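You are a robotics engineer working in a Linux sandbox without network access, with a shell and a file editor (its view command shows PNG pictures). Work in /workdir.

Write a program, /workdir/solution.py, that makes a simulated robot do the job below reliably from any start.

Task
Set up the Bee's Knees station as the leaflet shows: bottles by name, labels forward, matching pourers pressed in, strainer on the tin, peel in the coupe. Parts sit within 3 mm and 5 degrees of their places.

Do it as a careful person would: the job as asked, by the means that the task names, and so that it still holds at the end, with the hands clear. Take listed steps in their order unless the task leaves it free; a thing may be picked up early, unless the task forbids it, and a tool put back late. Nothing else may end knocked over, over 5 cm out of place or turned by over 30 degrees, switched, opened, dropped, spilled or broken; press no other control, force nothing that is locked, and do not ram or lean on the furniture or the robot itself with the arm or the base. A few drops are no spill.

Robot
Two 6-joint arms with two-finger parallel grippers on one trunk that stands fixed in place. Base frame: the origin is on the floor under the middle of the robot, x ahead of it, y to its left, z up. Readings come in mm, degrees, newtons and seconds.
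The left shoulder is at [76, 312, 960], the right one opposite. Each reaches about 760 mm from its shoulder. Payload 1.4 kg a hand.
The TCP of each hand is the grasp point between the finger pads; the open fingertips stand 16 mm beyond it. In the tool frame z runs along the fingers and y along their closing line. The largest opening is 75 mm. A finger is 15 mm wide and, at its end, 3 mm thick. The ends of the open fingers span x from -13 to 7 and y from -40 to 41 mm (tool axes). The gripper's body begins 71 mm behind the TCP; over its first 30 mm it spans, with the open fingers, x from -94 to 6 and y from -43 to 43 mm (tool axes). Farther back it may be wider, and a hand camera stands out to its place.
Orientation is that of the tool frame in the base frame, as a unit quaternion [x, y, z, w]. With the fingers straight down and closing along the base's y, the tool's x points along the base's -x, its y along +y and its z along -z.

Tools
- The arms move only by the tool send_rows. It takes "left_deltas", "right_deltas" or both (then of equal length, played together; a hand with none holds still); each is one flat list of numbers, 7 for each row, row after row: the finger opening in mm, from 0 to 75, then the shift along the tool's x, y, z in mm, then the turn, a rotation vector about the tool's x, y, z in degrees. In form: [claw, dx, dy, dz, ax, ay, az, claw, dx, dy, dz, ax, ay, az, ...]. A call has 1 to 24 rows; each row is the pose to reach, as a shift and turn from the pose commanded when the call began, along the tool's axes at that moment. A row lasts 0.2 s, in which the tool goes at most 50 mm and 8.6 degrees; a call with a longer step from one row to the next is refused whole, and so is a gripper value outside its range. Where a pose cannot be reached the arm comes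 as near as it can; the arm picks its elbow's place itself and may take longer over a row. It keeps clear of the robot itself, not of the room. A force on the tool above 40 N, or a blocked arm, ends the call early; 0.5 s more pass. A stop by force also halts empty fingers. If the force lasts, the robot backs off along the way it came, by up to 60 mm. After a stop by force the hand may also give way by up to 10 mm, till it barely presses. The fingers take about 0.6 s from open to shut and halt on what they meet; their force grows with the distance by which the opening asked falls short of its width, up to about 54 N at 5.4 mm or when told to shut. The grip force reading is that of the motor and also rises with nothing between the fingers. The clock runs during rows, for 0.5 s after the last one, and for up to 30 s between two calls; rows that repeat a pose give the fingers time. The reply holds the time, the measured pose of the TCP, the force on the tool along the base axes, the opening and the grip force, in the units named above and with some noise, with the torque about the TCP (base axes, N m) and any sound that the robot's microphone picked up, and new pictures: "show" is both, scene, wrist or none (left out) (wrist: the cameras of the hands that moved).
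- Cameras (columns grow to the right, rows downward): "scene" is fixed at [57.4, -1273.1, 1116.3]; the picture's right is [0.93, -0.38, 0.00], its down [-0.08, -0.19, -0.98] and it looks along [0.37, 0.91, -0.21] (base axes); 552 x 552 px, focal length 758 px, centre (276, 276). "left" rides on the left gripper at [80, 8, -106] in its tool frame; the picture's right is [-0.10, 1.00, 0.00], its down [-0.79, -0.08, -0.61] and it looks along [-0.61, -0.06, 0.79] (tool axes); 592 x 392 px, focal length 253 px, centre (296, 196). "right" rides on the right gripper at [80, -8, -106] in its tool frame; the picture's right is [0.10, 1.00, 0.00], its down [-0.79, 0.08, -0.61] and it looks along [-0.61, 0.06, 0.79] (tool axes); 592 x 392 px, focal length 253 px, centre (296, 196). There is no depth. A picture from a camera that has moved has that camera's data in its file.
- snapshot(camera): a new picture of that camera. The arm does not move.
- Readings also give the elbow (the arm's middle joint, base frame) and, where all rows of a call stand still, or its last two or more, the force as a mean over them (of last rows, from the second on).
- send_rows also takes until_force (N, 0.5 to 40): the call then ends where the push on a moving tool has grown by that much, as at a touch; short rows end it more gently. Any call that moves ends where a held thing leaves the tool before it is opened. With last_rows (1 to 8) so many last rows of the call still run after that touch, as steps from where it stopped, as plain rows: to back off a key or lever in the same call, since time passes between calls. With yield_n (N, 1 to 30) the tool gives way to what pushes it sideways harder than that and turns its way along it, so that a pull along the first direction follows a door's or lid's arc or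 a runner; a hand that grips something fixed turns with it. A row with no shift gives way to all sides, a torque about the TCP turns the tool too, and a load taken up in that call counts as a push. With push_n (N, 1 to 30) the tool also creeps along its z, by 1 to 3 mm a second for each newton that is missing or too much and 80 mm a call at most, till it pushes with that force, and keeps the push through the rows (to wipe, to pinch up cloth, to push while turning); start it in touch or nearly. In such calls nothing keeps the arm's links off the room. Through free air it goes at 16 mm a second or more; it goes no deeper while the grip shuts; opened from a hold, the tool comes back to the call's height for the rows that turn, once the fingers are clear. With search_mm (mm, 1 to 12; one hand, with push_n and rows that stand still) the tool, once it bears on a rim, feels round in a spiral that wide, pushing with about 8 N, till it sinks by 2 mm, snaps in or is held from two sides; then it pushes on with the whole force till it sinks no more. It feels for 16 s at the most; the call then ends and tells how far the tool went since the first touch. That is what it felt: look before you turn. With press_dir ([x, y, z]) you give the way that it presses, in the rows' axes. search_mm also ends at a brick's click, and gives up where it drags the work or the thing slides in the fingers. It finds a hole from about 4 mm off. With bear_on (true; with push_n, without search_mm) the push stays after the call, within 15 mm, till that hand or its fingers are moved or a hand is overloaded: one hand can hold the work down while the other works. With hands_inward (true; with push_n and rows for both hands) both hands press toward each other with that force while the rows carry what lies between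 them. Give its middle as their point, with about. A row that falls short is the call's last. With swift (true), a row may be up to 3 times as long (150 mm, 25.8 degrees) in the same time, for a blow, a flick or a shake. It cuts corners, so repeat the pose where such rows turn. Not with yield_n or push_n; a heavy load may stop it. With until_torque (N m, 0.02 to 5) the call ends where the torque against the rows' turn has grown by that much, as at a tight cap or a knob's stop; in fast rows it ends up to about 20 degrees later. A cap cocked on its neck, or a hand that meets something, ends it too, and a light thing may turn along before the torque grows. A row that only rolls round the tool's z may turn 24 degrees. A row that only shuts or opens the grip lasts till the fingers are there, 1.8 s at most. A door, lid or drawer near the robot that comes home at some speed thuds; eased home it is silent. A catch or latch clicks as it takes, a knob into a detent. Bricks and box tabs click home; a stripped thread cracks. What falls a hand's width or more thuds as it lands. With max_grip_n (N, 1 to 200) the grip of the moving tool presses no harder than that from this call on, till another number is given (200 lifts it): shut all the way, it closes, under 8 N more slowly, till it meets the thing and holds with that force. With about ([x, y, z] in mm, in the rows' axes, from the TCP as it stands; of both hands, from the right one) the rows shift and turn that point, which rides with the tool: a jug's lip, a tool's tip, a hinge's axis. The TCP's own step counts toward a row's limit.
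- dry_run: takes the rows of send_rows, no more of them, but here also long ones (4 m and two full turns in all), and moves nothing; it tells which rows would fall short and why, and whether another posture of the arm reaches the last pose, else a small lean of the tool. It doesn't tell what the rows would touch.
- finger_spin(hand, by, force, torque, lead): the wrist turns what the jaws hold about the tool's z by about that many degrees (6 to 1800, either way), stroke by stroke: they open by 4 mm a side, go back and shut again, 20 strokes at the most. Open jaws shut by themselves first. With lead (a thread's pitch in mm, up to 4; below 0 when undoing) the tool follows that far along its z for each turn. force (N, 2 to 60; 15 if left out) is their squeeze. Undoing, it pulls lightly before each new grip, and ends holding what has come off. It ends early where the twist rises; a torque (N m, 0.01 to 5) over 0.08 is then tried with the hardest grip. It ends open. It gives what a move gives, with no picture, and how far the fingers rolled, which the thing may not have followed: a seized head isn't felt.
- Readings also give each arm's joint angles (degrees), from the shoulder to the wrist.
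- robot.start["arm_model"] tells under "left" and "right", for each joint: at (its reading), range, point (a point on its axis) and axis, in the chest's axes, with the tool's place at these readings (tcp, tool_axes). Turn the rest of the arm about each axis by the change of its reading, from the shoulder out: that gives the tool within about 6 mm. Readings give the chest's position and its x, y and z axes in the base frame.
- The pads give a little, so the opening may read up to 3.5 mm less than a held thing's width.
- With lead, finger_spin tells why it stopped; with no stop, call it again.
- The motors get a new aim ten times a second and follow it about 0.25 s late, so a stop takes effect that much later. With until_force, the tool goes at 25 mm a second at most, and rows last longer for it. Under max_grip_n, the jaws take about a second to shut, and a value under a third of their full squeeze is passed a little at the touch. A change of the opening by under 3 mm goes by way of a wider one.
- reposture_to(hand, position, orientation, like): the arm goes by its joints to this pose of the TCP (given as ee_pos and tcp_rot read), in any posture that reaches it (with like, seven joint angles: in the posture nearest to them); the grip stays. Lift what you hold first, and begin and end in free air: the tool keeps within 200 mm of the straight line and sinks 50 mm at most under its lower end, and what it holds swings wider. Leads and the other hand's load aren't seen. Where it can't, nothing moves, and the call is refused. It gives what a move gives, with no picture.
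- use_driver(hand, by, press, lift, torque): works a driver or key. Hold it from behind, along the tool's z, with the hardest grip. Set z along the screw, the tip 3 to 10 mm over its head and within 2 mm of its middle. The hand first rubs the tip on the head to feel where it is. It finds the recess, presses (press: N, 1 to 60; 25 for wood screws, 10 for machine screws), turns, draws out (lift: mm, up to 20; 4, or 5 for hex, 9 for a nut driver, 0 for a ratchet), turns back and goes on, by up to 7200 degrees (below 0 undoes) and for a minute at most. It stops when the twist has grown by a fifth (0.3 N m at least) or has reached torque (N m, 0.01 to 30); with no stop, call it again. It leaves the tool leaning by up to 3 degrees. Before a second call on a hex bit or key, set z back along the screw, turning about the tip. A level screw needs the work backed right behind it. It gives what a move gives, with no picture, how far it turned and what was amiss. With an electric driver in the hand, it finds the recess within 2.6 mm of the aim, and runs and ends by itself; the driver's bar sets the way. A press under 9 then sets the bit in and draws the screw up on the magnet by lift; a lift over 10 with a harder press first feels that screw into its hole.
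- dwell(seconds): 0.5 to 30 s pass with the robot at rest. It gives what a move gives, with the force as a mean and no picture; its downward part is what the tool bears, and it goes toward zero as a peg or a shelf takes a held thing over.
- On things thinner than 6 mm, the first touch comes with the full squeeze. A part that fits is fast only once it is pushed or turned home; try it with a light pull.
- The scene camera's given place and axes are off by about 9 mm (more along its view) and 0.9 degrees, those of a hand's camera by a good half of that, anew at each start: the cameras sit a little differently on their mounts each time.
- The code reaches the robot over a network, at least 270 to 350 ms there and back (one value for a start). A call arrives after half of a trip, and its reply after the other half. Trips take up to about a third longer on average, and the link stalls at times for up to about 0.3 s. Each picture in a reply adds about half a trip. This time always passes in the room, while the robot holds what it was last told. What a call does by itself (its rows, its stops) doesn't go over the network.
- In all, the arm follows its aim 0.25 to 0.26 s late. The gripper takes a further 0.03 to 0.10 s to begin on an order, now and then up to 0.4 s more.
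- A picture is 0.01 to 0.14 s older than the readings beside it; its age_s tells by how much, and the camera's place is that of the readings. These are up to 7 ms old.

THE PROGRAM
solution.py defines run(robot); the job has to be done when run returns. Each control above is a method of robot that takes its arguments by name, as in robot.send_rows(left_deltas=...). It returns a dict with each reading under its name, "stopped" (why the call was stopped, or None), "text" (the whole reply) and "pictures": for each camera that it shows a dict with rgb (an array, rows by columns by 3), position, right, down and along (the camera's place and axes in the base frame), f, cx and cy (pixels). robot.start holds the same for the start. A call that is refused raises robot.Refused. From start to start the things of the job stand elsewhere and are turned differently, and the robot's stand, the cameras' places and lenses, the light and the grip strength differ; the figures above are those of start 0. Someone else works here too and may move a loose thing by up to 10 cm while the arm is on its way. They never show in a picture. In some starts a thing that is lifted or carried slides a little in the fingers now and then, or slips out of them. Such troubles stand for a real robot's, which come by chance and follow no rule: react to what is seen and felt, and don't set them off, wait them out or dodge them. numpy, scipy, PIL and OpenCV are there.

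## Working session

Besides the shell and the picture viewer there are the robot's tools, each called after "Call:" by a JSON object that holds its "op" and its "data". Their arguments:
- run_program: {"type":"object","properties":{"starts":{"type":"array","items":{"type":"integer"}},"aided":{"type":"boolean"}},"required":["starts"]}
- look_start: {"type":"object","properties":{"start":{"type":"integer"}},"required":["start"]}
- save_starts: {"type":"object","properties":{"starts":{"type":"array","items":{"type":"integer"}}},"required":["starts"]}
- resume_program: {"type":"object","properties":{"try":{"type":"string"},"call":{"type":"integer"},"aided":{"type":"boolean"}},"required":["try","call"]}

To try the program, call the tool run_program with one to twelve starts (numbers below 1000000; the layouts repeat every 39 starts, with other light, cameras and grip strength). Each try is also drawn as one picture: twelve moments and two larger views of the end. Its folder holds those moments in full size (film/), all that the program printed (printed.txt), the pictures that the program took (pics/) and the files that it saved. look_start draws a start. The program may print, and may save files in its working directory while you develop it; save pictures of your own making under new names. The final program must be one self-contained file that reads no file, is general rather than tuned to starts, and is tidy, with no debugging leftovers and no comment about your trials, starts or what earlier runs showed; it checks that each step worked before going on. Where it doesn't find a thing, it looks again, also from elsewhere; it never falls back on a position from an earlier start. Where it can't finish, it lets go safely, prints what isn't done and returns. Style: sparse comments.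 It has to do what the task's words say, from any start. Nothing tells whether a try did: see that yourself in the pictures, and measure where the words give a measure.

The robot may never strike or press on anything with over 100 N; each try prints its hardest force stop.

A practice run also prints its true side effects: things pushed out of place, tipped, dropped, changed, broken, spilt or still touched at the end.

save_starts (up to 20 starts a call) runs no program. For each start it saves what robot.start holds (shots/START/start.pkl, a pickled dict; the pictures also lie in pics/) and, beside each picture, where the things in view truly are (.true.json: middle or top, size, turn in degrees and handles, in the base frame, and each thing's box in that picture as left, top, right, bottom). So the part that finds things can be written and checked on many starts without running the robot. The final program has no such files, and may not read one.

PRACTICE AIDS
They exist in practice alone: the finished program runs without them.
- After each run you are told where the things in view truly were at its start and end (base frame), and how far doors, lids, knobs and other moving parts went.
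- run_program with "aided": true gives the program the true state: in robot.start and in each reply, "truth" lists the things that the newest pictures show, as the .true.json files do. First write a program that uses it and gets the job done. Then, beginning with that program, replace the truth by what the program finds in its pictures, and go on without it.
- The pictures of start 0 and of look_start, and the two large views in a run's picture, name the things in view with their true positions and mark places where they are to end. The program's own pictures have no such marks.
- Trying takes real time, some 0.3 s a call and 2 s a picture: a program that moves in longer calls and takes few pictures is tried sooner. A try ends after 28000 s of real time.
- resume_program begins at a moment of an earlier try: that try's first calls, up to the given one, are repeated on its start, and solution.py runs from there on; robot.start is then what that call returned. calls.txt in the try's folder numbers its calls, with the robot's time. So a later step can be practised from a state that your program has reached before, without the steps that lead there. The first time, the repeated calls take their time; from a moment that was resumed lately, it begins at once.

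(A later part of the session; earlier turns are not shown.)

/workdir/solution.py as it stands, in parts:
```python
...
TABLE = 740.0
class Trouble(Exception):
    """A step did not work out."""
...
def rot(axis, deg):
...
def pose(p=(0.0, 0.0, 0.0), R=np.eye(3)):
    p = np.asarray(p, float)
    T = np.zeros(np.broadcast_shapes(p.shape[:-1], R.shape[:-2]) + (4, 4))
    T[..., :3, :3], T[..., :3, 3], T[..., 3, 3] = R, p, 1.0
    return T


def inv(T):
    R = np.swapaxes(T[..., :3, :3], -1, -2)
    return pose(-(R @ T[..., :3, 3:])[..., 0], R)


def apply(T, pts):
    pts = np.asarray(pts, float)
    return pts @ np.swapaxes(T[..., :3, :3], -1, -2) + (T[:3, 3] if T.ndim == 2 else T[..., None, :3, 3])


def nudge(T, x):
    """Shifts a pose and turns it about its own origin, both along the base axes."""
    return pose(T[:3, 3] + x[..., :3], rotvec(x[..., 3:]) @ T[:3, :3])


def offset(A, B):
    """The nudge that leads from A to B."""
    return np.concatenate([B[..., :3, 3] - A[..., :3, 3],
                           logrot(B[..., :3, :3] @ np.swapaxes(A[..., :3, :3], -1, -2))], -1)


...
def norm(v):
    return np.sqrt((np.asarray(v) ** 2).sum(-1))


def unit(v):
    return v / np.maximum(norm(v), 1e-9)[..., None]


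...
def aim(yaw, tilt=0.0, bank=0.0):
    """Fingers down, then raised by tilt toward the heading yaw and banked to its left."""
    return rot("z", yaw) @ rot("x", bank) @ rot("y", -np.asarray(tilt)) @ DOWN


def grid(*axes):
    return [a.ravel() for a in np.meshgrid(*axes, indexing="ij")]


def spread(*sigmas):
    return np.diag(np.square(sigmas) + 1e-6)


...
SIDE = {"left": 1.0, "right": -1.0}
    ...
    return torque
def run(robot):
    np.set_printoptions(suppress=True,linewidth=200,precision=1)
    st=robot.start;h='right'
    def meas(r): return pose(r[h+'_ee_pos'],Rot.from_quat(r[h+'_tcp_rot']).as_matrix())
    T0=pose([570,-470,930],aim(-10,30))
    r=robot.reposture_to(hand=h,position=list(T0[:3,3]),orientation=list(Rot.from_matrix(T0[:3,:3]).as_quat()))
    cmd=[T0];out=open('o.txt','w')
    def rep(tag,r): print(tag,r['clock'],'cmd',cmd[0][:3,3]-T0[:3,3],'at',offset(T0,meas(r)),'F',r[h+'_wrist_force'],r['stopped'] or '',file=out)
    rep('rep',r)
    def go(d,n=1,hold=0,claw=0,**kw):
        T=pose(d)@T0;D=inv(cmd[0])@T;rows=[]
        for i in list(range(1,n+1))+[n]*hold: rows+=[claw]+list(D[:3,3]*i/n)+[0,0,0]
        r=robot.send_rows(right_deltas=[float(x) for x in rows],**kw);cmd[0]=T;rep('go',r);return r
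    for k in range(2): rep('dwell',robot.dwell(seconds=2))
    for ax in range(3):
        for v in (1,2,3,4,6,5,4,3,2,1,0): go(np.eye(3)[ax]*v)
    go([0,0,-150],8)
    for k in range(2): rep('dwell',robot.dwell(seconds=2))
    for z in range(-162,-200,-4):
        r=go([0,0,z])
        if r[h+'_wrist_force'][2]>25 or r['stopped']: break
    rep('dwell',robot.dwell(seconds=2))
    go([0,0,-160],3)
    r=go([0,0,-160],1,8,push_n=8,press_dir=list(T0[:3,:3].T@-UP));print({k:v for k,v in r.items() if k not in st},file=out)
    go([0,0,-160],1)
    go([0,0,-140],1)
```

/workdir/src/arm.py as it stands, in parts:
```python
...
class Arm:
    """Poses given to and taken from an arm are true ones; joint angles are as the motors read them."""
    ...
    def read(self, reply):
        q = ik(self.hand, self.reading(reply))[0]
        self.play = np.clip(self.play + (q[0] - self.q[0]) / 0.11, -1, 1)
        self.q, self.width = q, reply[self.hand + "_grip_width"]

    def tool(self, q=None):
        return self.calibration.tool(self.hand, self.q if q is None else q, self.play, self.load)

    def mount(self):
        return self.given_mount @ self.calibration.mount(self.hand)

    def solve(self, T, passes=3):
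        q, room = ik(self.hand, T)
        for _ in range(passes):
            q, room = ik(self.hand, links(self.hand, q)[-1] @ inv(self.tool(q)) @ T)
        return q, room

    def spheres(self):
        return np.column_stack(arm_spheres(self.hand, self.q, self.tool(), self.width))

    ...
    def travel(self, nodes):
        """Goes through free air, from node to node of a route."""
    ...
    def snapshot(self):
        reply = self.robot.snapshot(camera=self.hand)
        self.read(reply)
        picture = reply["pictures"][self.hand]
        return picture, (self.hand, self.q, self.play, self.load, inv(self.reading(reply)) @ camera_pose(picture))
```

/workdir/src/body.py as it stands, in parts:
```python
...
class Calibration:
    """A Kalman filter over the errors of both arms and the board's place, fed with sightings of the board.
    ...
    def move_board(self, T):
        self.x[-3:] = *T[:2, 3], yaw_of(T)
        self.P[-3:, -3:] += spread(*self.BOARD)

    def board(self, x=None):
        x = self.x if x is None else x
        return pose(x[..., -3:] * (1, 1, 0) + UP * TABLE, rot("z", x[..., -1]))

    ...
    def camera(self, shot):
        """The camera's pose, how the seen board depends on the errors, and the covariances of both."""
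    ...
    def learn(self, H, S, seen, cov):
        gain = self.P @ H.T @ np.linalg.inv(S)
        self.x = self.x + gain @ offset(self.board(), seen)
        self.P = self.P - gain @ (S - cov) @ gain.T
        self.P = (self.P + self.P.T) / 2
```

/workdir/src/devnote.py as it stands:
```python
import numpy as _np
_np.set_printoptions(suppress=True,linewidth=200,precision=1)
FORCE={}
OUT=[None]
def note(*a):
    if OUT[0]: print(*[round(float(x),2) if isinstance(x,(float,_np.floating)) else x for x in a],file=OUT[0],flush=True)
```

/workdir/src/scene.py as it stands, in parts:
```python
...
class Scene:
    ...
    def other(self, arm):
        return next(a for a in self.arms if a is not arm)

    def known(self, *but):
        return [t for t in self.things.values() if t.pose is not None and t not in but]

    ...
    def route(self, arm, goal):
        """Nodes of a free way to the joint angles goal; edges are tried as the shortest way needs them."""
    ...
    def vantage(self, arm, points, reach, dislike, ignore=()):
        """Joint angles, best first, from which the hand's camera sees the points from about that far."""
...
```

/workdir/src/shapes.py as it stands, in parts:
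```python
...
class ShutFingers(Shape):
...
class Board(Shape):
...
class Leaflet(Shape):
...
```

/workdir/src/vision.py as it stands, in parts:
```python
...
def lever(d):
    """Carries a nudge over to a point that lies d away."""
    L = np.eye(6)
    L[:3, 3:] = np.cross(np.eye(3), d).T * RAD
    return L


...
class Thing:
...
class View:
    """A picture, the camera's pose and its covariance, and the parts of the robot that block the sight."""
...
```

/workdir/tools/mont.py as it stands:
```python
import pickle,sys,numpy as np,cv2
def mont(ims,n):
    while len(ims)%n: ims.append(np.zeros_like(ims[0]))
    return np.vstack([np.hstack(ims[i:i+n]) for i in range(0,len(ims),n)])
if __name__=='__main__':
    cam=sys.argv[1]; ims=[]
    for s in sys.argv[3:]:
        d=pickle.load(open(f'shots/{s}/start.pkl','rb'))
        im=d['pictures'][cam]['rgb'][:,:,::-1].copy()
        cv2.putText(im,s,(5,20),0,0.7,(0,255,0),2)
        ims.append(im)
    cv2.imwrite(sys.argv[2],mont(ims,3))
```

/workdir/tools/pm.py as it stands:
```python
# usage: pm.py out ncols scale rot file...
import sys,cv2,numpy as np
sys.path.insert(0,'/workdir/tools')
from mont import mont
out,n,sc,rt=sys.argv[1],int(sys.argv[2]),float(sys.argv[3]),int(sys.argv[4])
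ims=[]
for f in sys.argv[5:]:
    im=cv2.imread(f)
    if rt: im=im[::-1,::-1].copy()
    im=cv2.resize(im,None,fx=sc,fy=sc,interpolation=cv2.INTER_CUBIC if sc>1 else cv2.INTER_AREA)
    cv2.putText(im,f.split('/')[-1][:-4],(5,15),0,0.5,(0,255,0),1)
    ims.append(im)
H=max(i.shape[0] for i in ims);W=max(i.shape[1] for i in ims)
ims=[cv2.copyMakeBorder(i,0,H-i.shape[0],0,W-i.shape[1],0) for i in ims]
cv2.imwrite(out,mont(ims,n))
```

View /workdir/v/a.png

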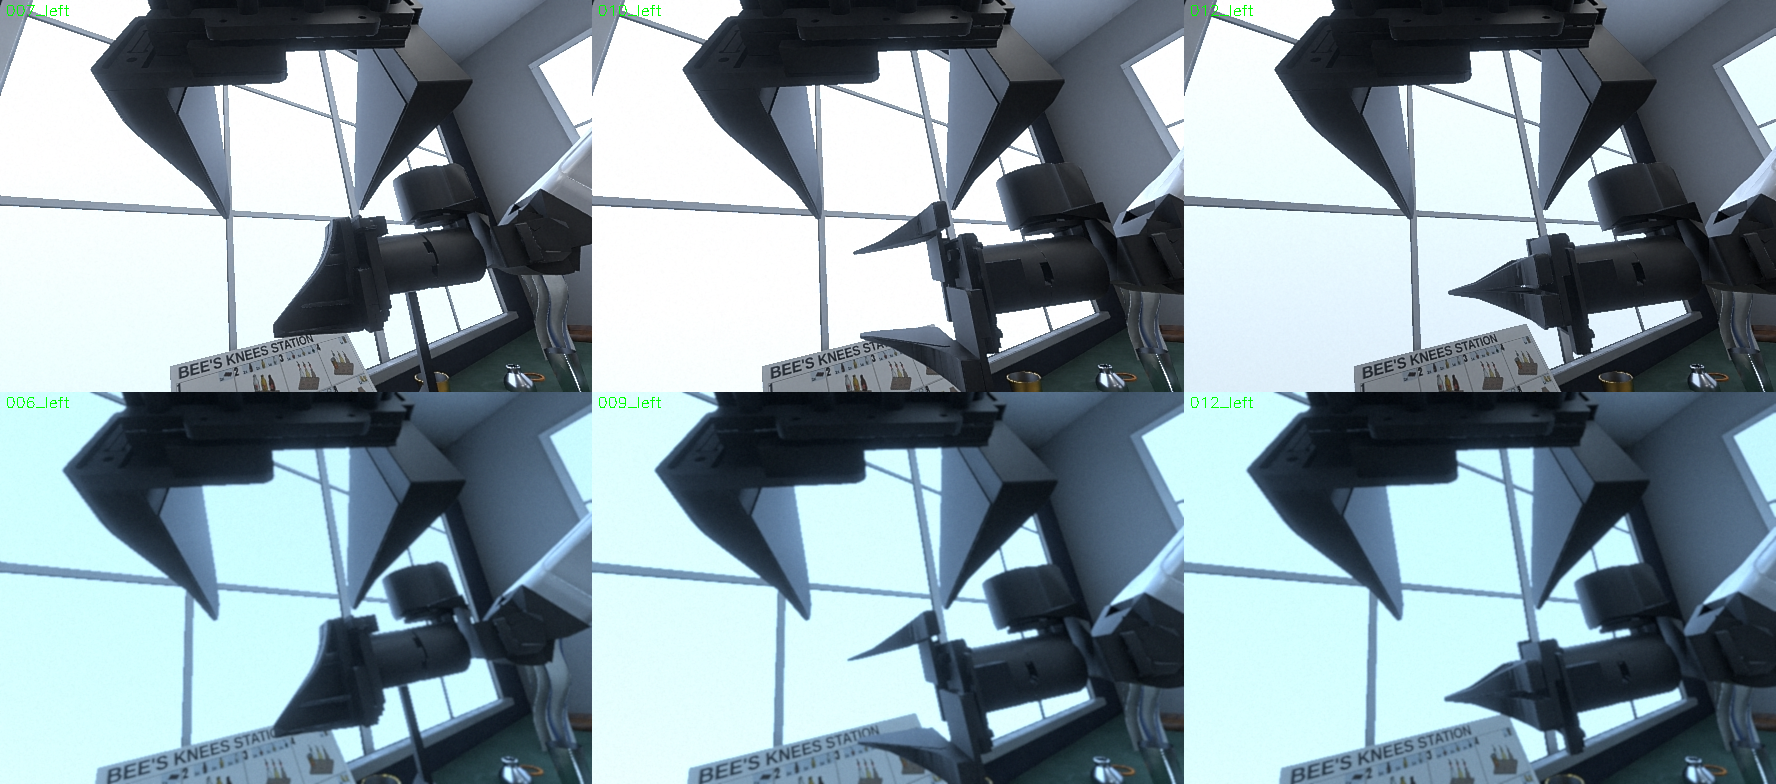

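```bash
cd /workdir; cat > src/watch.py <<'E'
from scene import *
# ---------------------------------------------------------------- looking


class Watch(Scene):
    """Finds the things with the hand cameras and keeps track of them."""

    def __init__(self, robot, things):
        self.calibration = Calibration()
        super().__init__([Arm(robot, hand, self.calibration) for hand in SIDE], things)
        self.board = self.things["board"]

    def go(self, arm, choices):
        for q in choices[:3]:
            try:
                nodes = self.route(arm, q)
            except Trouble:
                continue
            return arm.travel(nodes)
        raise Trouble(f"the {arm.hand} arm has no free way")

    def park(self, arm):
        q = np.array([50 * SIDE[arm.hand], -12, 88, 75, 0, 0])
        if np.abs(arm.q - q).max() > 3:
            self.go(arm, [q])

    def develop(self, arm, picture, shot):
        """Makes a view of a picture, and gives with it the terms of the calibration."""
        T, H, S = self.calibration.camera(shot)
        finger = FINGER_HULL + (0, arm.width / 2, 0)
        own = [apply(inv(arm.mount()), hull) for hull in (finger, finger * (1, -1, 1), PALM_HULL)]
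        return View(picture, T, np.zeros((6, 6)), own, self.other(arm).spheres()), H, S

    def register(self, arm, picture, shot):
        """Places a picture by the board, where that is in it, and learns the arm's errors from it."""
        view, H, S = self.develop(arm, picture, shot)
        fit = Fit(self.board.shape, self.board.pose, S, [view], self.known(self.board))
        miss = offset(self.board.pose, fit.pose)
        view.on_board = fit.seen > 40 and fit.quality > 0.35 and miss @ np.linalg.solve(S, miss) < 36
        note("  look", arm.hand, "board", fit.seen, fit.quality, np.sqrt(miss @ np.linalg.solve(S, miss)), miss)
        if view.on_board:
            self.calibration.learn(H, S, fit.pose, fit.cov)
            shift = self.calibration.board() @ inv(self.board.pose)
            for thing in self.known():
                if thing is self.board or self.board.gap(thing.pose[None, :3, 3] * (1, 1, 0) + (0, 0, TABLE + 5), -99) < 0:
                    thing.pose = shift @ thing.pose
            view.pose, S = self.board.pose @ inv(fit.pose) @ view.pose, fit.cov
        L = lever(view.pose[:3, 3] - self.board.pose[:3, 3])
        view.cov = L @ S @ L.T
        return view

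    def look(self, arm):
        return self.register(arm, *arm.snapshot())

    def look_at(self, arm, points, reach, dislike, ignore=()):
        arm.claw = 0.0
        self.go(arm, self.vantage(arm, points, reach, dislike, ignore))
        return arm.snapshot()

    def find_board(self, arm):
        guesses = np.column_stack(grid(np.arange(250, 640, 55), np.arange(-275, 280, 55), TABLE))
        guesses = guesses[np.argsort(norm(guesses - (430, 0, TABLE)))]
        for x, y, tilt in ((360, 110, 5), (380, 20, 25), (300, 180, -10)):
            arm.claw = 0.0
            self.go(arm, [arm.solve(pose([x, y * SIDE[arm.hand], 1020], aim(-10 * SIDE[arm.hand], tilt)))[0]])
            picture, shot = arm.snapshot()
            view = self.develop(arm, picture, shot)[0]
            for guess in pose(guesses, rot("z", -90)):
                fit = Fit(self.board.shape, guess, spread(20, 20, 12, 2.5, 2.5, 7), [view], self.known(self.board))
                if fit.seen > 90 and fit.quality > 0.45:
                    self.calibration.move_board(fit.pose)
                    self.board.pose = self.calibration.board()
                    self.calibration.learn(*self.calibration.camera(shot)[1:], fit.pose, fit.cov + spread(2, 2, 2, 0.3, 0.3, 0.3))
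                    self.board.pose = self.calibration.board()
                    return
        raise Trouble("the board is not to be seen")

    def find_fingers(self, arm, pictures):
        """Learns the camera's mount from the outline of the shut fingers."""
        part = self.calibration.part[arm.hand]
        T, H = inv(arm.mount()), np.zeros((6, len(self.calibration.x)))
        H[:, part.start:part.start + 6] = -lever(T[:3, 3])
        S = H @ self.calibration.P @ H.T + spread(0.2, 0.2, 0.2, 0.2, 0.2, 0.2)
        fit = Fit(ShutFingers(), T, S, [View(p, np.eye(4), np.zeros((6, 6)), [], np.zeros((0, 4))) for p in pictures])
        note("  fingers", fit.quality, offset(T, fit.pose))
        if fit.quality > 0.3:
            self.calibration.learn(H, S, nudge(self.calibration.board(), offset(T, fit.pose)), fit.cov)

    def calibrate(self, arm):
        """Looks at the board with the wrist turned in many ways."""
        corners = np.column_stack(grid((-110, 0, 110), (-70, 0, 70), Board.TOP))
        shots, postures, before = [], [arm.q], self.calibration.P.copy()

        def dislike(toward, q):
            return 2 * np.maximum(0.7 - toward[:, 2], 0) - distance.cdist(q, postures).min(1) / 70

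        for _ in range(7):
            shots.append(self.look_at(arm, apply(self.board.pose, corners), 260, dislike, [self.board]))
            postures.append(arm.q)
            self.register(arm, *shots[-1])
        # A second pass starts from errors that are nearly right, where the filter's linear terms hold.
        self.calibration.P = before
        self.find_fingers(arm, [picture for picture, _ in shots])
        views = [self.register(arm, *shot) for shot in shots]
        if sum(view.on_board for view in views) < 4:
            raise Trouble(f"the {arm.hand} arm could not be calibrated")
        return views

    def scan(self, arm):
        """Views of the table on an arm's side of the board."""
        views = []
        for aside, back in ((260, -90), (450, -60), (460, 90), (430, 240), (280, 230), (270, 70)):
            patch = np.column_stack(grid((-70, 0, 70), (-70, 0, 70), (0, 120))) + (-aside * SIDE[arm.hand], back, 0)
            patch = apply(self.board.pose, patch)
            eyes = np.array([view.pose[:3, 3] for view in views] + [(0, 0, 0)])

            def dislike(toward, q):
                return -2.5 * np.minimum(toward[:, 2], 0.92) - distance.cdist(toward, unit(eyes - patch.mean(0))).min(1).clip(0, 0.3)

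            views.append(self.register(arm, *self.look_at(arm, patch, 260, dislike)))
        return views
E
cat > src/dev.py <<'E'
# development helpers: logging of views, truth and notes
import pickle,time,os,sys,traceback
import devnote
class Spy:
    def __init__(s,robot):
        s.r=robot;s.start=robot.start;s.Refused=robot.Refused;s.n=0;s.truth={};s.calls=[];s.see(robot.start)
    def see(s,r):
        for t in r.get('truth') or []: s.truth[t['name']]=dict(t,n=s.n)
        for h in ('left','right'): devnote.FORCE[h]=r.get(h+'_wrist_force')
        for p in (r.get('pictures') or {}).values(): p['n']=s.n;p['truth']=dict(s.truth)
    def __getattr__(s,k):
        def f(**kw):
            r=getattr(s.r,k)(**kw);s.n+=1;s.see(r)
            s.calls.append((s.n,k,kw,{a:b for a,b in r.items() if a not in('pictures','text')}))
            odd={a:b for a,b in r.items() if a not in s.start and 'mean force' not in a and 'joints allow' not in a and a not in('text','truth','stopped')}
            if odd or r.get('stopped'): note('  REPLY',s.n,r.get('stopped'),odd)
            return r
        return f
VIEWS=[]
def _patch():
    old=Watch.register
    def register(self,arm,picture,shot):
        note('  pic',picture['n'])
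        v=old(self,arm,picture,shot);v.n=picture['n'];v.hand=arm.hand
        VIEWS[:]=[d for d in VIEWS if d['n']!=v.n]
        VIEWS.append(dict(n=v.n,hand=arm.hand,pose=v.pose,cov=v.cov,spheres=v.spheres,open=np.packbits(v.open),shot=shot,truth=picture['truth'],on_board=v.on_board,
            est={t.name:t.pose for t in self.known()},held=[a.held and a.held.name for a in self.arms],tools=[a.tool() for a in self.arms],widths=[a.width for a in self.arms]))
        return v
    Watch.register=register
_patch()
def run(robot):
    devnote.OUT[0]=open('notes.txt','w');spy=Spy(robot);t0=time.time()
    try: main(spy)
    except Exception:
        note(traceback.format_exc());print(traceback.format_exc()[-400:])
    pickle.dump((VIEWS,spy.calls),open('log.pkl','wb'))
    print('real',round(time.time()-t0),'cpu',round(time.process_time()),'calls',spy.n,'pics',len(VIEWS))
E
cat > tools/build.py <<'E'
# build.py final | build.py dev [extra.py ...]
import sys,re,os
mods=[m for m in 'geo shapes vision body arm scene watch find station'.split() if os.path.exists(f'/workdir/src/{m}.py')]
final=sys.argv[1]=='final';out=[]
for m in mods:
    s=open(f'/workdir/src/{m}.py').read()
    s=re.sub(r'^from (%s) import \*\n'%'|'.join(mods),'',s,flags=re.M)
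    if final: s=re.sub(r'^(from devnote import \*| *note\(.*)\n','',s,flags=re.M)
    out.append(s.strip('\n'))
s='\n\n\n'.join(out)+'\n'
if not final:
    s='import os,sys;os.environ["OPENBLAS_NUM_THREADS"]="1";sys.path.insert(0,"/workdir/src")\n'+s.replace('def run(robot)','def main(robot)')+open('/workdir/src/dev.py').read()
    for f in sys.argv[2:]: s+='\n'+open(f).read()
open('/workdir/solution.py','w').write(s);compile(s,'solution.py','exec');print(len(s.split('\n')),'lines')
E
cat > src/x_scan.py <<'E'
def main(robot):
    w=Watch(robot,[Thing('board',Board()),Thing('leaflet',Leaflet())])
    for arm in w.arms:
        w.park(w.other(arm))
        if w.board.pose is None: w.find_board(arm)
        w.calibrate(arm)
        t=robot.truth['station leaflet'];w.things['leaflet'].pose=pose(t['centre'][:2]+[TABLE],rot('z',t['yaw']))
        w.scan(arm)
        note(w.calibration.x[w.calibration.part[arm.hand]],w.calibration.x[-3:],robot.truth['station board'])
E
python tools/build.py dev src/x_scan.py
```

```text
1348 lines
```

Call:
{"op": "run_program", "data": {"starts": [5,10], "aided": true}}

```text
start 5: the program ran to its end; ended at 6 s after 3 calls; force stops 0; side effects: none; picture: runs/008_start5/film.png
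truly, at the start (base frame, mm): station board middle [497.0, -100.0, 752.0], turned -95.0 degrees; gin service bottle middle [678.0, 170.0, 825.0], turned -97.0 degrees; lemon service bottle middle [654.0, 285.0, 825.0], turned 99.0 degrees; honey service bottle middle [530.0, 129.0, 825.0], turned 78.0 degrees; gold shaking tin middle [674.0, -475.0, 800.0], turned -54.0 degrees; gold strainer middle [459.0, -409.0, 746.0], turned 180.0 degrees; gold jigger middle [419.0, 188.0, 786.0], turned 102.0 degrees; service coupe middle [468.0, 311.0, 799.0], turned 49.0 degrees; lemon peel curl middle [403.0, -511.0, 752.0], turned -71.0 degrees; green pourer middle [500.0, -309.0, 788.0], turned -90.0 degrees; yellow pourer middle [387.0, -292.0, 782.0], turned -180.0 degrees; orange pourer middle [706.0, -363.0, 782.0], turned 70.0 degrees; pourer holder middle [500.0, -310.0, 752.0], turned -90.0 degrees; peel dish middle [405.0, -510.0, 744.0], turned -91.0 degrees; station leaflet middle [734.0, -100.0, 873.0], turned -90.0 degrees
truly, at the end (base frame, mm): station board middle [497.0, -100.0, 752.0], turned -95.0 degrees; gin service bottle middle [678.0, 170.0, 825.0], turned -97.0 degrees; lemon service bottle middle [654.0, 285.0, 825.0], turned 99.0 degrees; honey service bottle middle [530.0, 129.0, 825.0], turned 78.0 degrees; gold shaking tin middle [674.0, -475.0, 800.0], turned -54.0 degrees; gold strainer middle [459.0, -409.0, 746.0], turned 180.0 degrees; gold jigger middle [419.0, 188.0, 786.0], turned 102.0 degrees; service coupe middle [468.0, 311.0, 799.0], turned 49.0 degrees; lemon peel curl middle [403.0, -511.0, 752.0], turned -71.0 degrees; green pourer middle [500.0, -309.0, 788.0], turned -90.0 degrees; yellow pourer middle [387.0,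 -292.0, 782.0], turned -180.0 degrees; orange pourer middle [706.0, -363.0, 782.0], turned 70.0 degrees; peel dish middle [405.0, -510.0, 744.0], turned -91.0 degrees
, in snapshot
    self.read(reply)
    ~~~~~~~~~^^^^^^^
  File "solution.py", line 884, in read
    q = ik(self.hand, self.reading(reply))[0]
                      ~~~~~~~~~~~~^^^^^^^
  File "solution.py", line 881, in reading
    return pose(reply[self.hand + "_ee_pos"], Rot.from_quat(reply[self.hand + "_tcp_rot"]).as_matrix())
                ~~~~~^^^^^^^^^^^^^^^^^^^^^^^
KeyError: 'left_ee_pos'

real 3 cpu 0 calls 3 pics 0

start 10: the program ran to its end; ended at 6 s after 3 calls; force stops 0; side effects: none; picture: runs/008_start10/film.png
truly, at the start (base frame, mm): station board middle [385.0, -43.0, 752.0], turned -92.0 degrees; gin service bottle middle [519.0, 215.0, 825.0], turned -83.0 degrees; lemon service bottle middle [500.0, 383.0, 825.0], turned 98.0 degrees; honey service bottle middle [431.0, 195.0, 825.0], turned -67.0 degrees; gold shaking tin middle [514.0, -346.0, 800.0], turned 11.0 degrees; gold strainer middle [362.0, -361.0, 746.0], turned -177.0 degrees; gold jigger middle [469.0, 304.0, 786.0], turned 167.0 degrees; service coupe middle [334.0, 338.0, 799.0], turned -106.0 degrees; lemon peel curl middle [323.0, -465.0, 752.0], turned -54.0 degrees; green pourer middle [400.0, -259.0, 788.0], turned -90.0 degrees; yellow pourer middle [288.0, -250.0, 782.0], turned 153.0 degrees; orange pourer middle [539.0, -246.0, 770.0], turned -49.0 degrees; peel dish middle [324.0, -464.0, 744.0], turned -74.0 degrees; pourer holder middle [400.0, -260.0, 752.0], turned -90.0 degrees; cobbler cap middle [330.0, -780.0, 752.0], turned -90.0 degrees; station leaflet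 middle [634.0, -50.0, 873.0], turned -90.0 degrees
truly, at the end (base frame, mm): station board middle [385.0, -43.0, 752.0], turned -92.0 degrees; gin service bottle middle [519.0, 215.0, 825.0], turned -83.0 degrees; lemon service bottle middle [500.0, 383.0, 825.0], turned 98.0 degrees; honey service bottle middle [431.0, 195.0, 825.0], turned -67.0 degrees; gold shaking tin middle [514.0, -346.0, 800.0], turned 11.0 degrees; gold strainer middle [362.0, -361.0, 746.0], turned -177.0 degrees; gold jigger middle [469.0, 304.0, 786.0], turned 167.0 degrees; service coupe middle [334.0, 338.0, 799.0], turned -106.0 degrees; lemon peel curl middle [323.0, -465.0, 752.0], turned -54.0 degrees; green pourer middle [400.0, -259.0, 788.0], turned -90.0 degrees; yellow pourer middle [288.0, -250.0, 782.0], turned 153.0 degrees; orange pourer middle [539.0, -246.0, 770.0], turned -49.0 degrees; station leaflet middle [634.0, -50.0, 873.0], turned -90.0 degrees; peel dish middle [324.0, -464.0, 744.0], turned -74.0 degrees
, in snapshot
    self.read(reply)
    ~~~~~~~~~^^^^^^^
  File "solution.py", line 884, in read
    q = ik(self.hand, self.reading(reply))[0]
                      ~~~~~~~~~~~~^^^^^^^
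  File "solution.py", line 881, in reading
    return pose(reply[self.hand + "_ee_pos"], Rot.from_quat(reply[self.hand + "_tcp_rot"]).as_matrix())
                ~~~~~^^^^^^^^^^^^^^^^^^^^^^^
KeyError: 'left_ee_pos'

real 2 cpu 0 calls 3 pics 0
```

```bash
cd /workdir; python - <<'E'
s=open('src/arm.py').read()
s=s.replace('''        reply = self.robot.snapshot(camera=self.hand)
        self.read(reply)
        picture = reply["pictures"][self.hand]
''','''        reply = self.robot.dwell(seconds=0.5)
        self.read(reply)
        picture = self.robot.snapshot(camera=self.hand)["pictures"][self.hand]
''')
open('src/arm.py','w').write(s)
E
python tools/build.py dev src/x_scan.py
```

```text
1348 lines
```

Call:
{"op": "run_program", "data": {"starts": [10], "aided": true}}

```text
start 10: the program ran to its end; ended at 167 s after 89 calls; force stops 0; side effects: none; picture: runs/009_start10/film.png
truly, at the start (base frame, mm): station board middle [385.0, -43.0, 752.0], turned -92.0 degrees; gin service bottle middle [519.0, 215.0, 825.0], turned -83.0 degrees; lemon service bottle middle [500.0, 383.0, 825.0], turned 98.0 degrees; honey service bottle middle [431.0, 195.0, 825.0], turned -67.0 degrees; gold shaking tin middle [514.0, -346.0, 800.0], turned 11.0 degrees; gold strainer middle [362.0, -361.0, 746.0], turned -177.0 degrees; gold jigger middle [469.0, 304.0, 786.0], turned 167.0 degrees; service coupe middle [334.0, 338.0, 799.0], turned -106.0 degrees; lemon peel curl middle [323.0, -465.0, 752.0], turned -54.0 degrees; green pourer middle [400.0, -259.0, 788.0], turned -90.0 degrees; yellow pourer middle [288.0, -250.0, 782.0], turned 153.0 degrees; orange pourer middle [539.0, -246.0, 770.0], turned -49.0 degrees; peel dish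 middle [324.0, -464.0, 744.0], turned -74.0 degrees; pourer holder middle [400.0, -260.0, 752.0], turned -90.0 degrees; cobbler cap middle [330.0, -780.0, 752.0], turned -90.0 degrees; station leaflet middle [634.0, -50.0, 873.0], turned -90.0 degrees
truly, at the end (base frame, mm): station board middle [385.0, -43.0, 752.0], turned -92.0 degrees; gin service bottle middle [519.0, 215.0, 825.0], turned -83.0 degrees; lemon service bottle middle [500.0, 383.0, 825.0], turned 98.0 degrees; honey service bottle middle [431.0, 195.0, 825.0], turned -67.0 degrees; gold shaking tin middle [514.0, -346.0, 800.0], turned 11.0 degrees; gold strainer middle [362.0, -361.0, 746.0], turned -177.0 degrees; gold jigger middle [469.0, 304.0, 786.0], turned 167.0 degrees; service coupe middle [334.0, 338.0, 799.0], turned -106.0 degrees; lemon peel curl middle [323.0, -465.0, 752.0], turned -54.0 degrees; green pourer middle [400.0, -259.0, 788.0], turned -90.0 degrees; yellow pourer middle [288.0, -250.0, 782.0], turned 153.0 degrees; orange pourer middle [539.0, -246.0, 770.0], turned -49.0 degrees; pourer holder middle [400.0, -260.0, 752.0], turned -90.0 degrees; station leaflet middle [634.0, -50.0, 873.0], turned -90.0 degrees; peel dish middle [324.0, -464.0, 744.0], turned -74.0 degrees; sugar lump middle [330.0, 593.0, 752.0], turned -75.0 degrees
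real 76 cpu 5 calls 89 pics 26
```

```bash
cd /workdir; grep -v -E "pic|route" runs/009_start10/notes.txt | cut -c1-250; python tools/pm.py v/a.png 4 0.75 0 $(ls runs/009_start10/pics/*left.png | tail -6)  $(ls runs/009_start10/pics/*right.png | tail -6)
```

```text
  REPLY 4 None {'taken': ''}
  REPLY 7 None {'taken': ''}
  look left board 204.0 0.76 1.64 [-11.2  -7.    1.8  -1.5   1.1  -0.6]
  REPLY 10 None {'taken': ''}
  look left board 134.8 0.82 1.53 [-1.2  0.6  1.9 -0.3 -0.2 -0. ]
  REPLY 14 None {'taken': ''}
  look left board 182.2 0.76 2.15 [ 0.1 -0.7  0.3 -0.1  0.2  0.3]
  REPLY 17 None {'taken': ''}
  look left board 225.1 0.79 1.08 [ 0.5  0.6 -0.9  0.2 -0.   0.1]
  REPLY 20 None {'taken': ''}
  look left board 164.6 0.74 1.01 [-0.2 -0.9  0.2 -0.   0.  -0.1]
  REPLY 23 None {'taken': ''}
  look left board 153.8 0.77 0.72 [-0.2  0.1 -0.1 -0.1  0.1  0. ]
  REPLY 26 None {'taken': ''}
  look left board 154.8 0.76 0.84 [-0.4 -0.1  0.2 -0.   0.1 -0. ]
  fingers 0.6 [ 1.4  0.9  0.4 -0.1  0.1  0.1]
  look left board 205.0 0.75 0.81 [ 1.6  2.7 -1.1  0.2 -0.1  0. ]
  look left board 134.8 0.82 1.02 [-1.2  0.9 -0.5  0.2 -0.1  0. ]
  look left board 181.8 0.76 2.1 [-0.4 -2.   1.4 -0.1 -0.   0.3]
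  look left board 225.1 0.78 1.93 [-0.3 -1.5  1.2 -0.2 -0.1  0.1]
  look left board 164.6 0.74 0.53 [-0.4  0.1 -0.2 -0.   0.  -0. ]
  look left board 153.8 0.77 0.83 [ 0.4 -0.3 -0.  -0.1 -0.   0. ]
  look left board 156.2 0.76 0.68 [-0.4 -0.1  0.1  0.   0.1 -0. ]
  REPLY 29 None {'taken': ''}
  look left board 5.6 0.9 0.1 [ 0.4  0.1 -0.   0.  -0.1 -0. ]
  REPLY 32 None {'taken': ''}
  look left board 0.0 0.0 0.0 [0. 0. 0. 0. 0. 0.]
  REPLY 37 None {'taken': ''}
  look left board 8.1 0.82 0.48 [ 0.5  0.4 -0.4  0.1 -0.1  0. ]
  REPLY 40 None {'taken': ''}
  look left board 0.0 0.0 0.0 [0. 0. 0. 0. 0. 0.]
  REPLY 43 None {'taken': ''}
  look left board 35.5 0.56 0.55 [-0.2  0.5 -0.3  0.   0.1  0. ]
  REPLY 46 None {'taken': ''}
  look left board 57.5 0.67 1.33 [ 0.4  1.1 -0.6  0.1 -0.   0.1]
[-1.7 -1.7 -3.9 -0.   0.1 -0.9 -0.   0.8  0.3 -0.2 -2.  -2.2 -0.   0.1  0.1  0.4  1.3  0.   0.2  0.1  8.1  0.1  0.1  0.1 -2.   0. ] [388.1 -47.  -92.9] {'name': 'station board', 'centre': [385.0, -43.0, 752.0], 'size': [300.0, 200.0, 24.0], 'yaw': -9
  REPLY 51 None {'taken': ''}
  look right board 229.8 0.76 2.19 [  8.6 -27.1   1.3  -4.2   0.2   1.1]
  REPLY 55 None {'taken': ''}
  look right board 134.6 0.79 2.37 [ 1.3  4.3 -2.2 -0.4  1.4 -0. ]
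  REPLY 58 None {'taken': ''}
  look right board 128.8 0.86 1.64 [-2.8 -1.3  0.8 -0.1 -0.   0. ]
  REPLY 61 None {'taken': ''}
  look right board 198.8 0.79 1.5 [-2.   0.8 -1.3 -0.1  0.3  0.1]
  REPLY 65 None {'taken': ''}
  look right board 186.1 0.8 1.55 [-0.3 -0.  -0.3  0.1  0.2 -0.1]
  REPLY 68 None {'taken': ''}
  look right board 147.6 0.7 0.93 [-0.6  0.2  0.1  0.   0.  -0. ]
  REPLY 71 None {'taken': ''}
  look right board 166.4 0.78 0.77 [ 0.1 -0.5 -0.1 -0.1 -0.  -0. ]
  fingers 0.74 [ 1.   0.3  0.7  0.  -0.  -0. ]
  look right board 227.2 0.76 0.27 [-1.  -0.6 -0.9 -0.  -0.1 -0. ]
  look right board 132.6 0.79 1.13 [ 2.2  0.7  2.4  0.  -0.1  0.1]
  look right board 129.6 0.86 1.23 [ 0.5  1.1  1.2  0.1 -0.1  0.1]
  look right board 198.8 0.79 0.84 [-0.5  0.3 -0.1  0.   0.1  0.1]
  look right board 186.1 0.8 1.91 [-0.7 -0.3 -1.   0.1  0.1 -0.1]
  look right board 148.6 0.69 1.3 [-0.8  0.3 -0.2  0.1  0.1 -0. ]
  look right board 166.8 0.78 0.69 [-0.1 -0.6  0.  -0.1  0.  -0. ]
  REPLY 74 None {'taken': ''}
  look right board 145.2 0.82 2.5 [-1.7  1.7  0.9  0.2  0.1  0. ]
  REPLY 77 None {'taken': ''}
  look right board 58.1 0.71 1.12 [-1.3 -0.3 -0.9 -0.   0.1  0. ]
  REPLY 80 None {'taken': ''}
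  look right board 0.0 0.0 0.0 [0. 0. 0. 0. 0. 0.]
  REPLY 83 None {'taken': ''}
  look right board 5.5 0.52 1.24 [0.  1.1 0.7 0.1 0.  0. ]
  REPLY 86 None {'taken': ''}
  look right board 57.7 0.76 1.0 [ 0.5  0.7  0.2  0.1 -0.1 -0. ]
  REPLY 89 None {'taken': ''}
  look right board 40.7 0.84 1.37 [ 0.2  1.   0.2  0.1 -0.   0. ]
[ 0.1  2.7 -1.   0.1  0.3 -0.6 -0.2 -0.2 -0.1 -2.3  0.7 -1.3  0.   0.1  0.1  0.4  1.2  0.   0.1  0.1  2.7 -2.   1.2  0.  -0.9 -0. ] [395.6 -42.9 -92.6] {'name': 'station board', 'centre': [385.0, -43.0, 752.0], 'size': [300.0, 200.0, 24.0], 'yaw': -9
```

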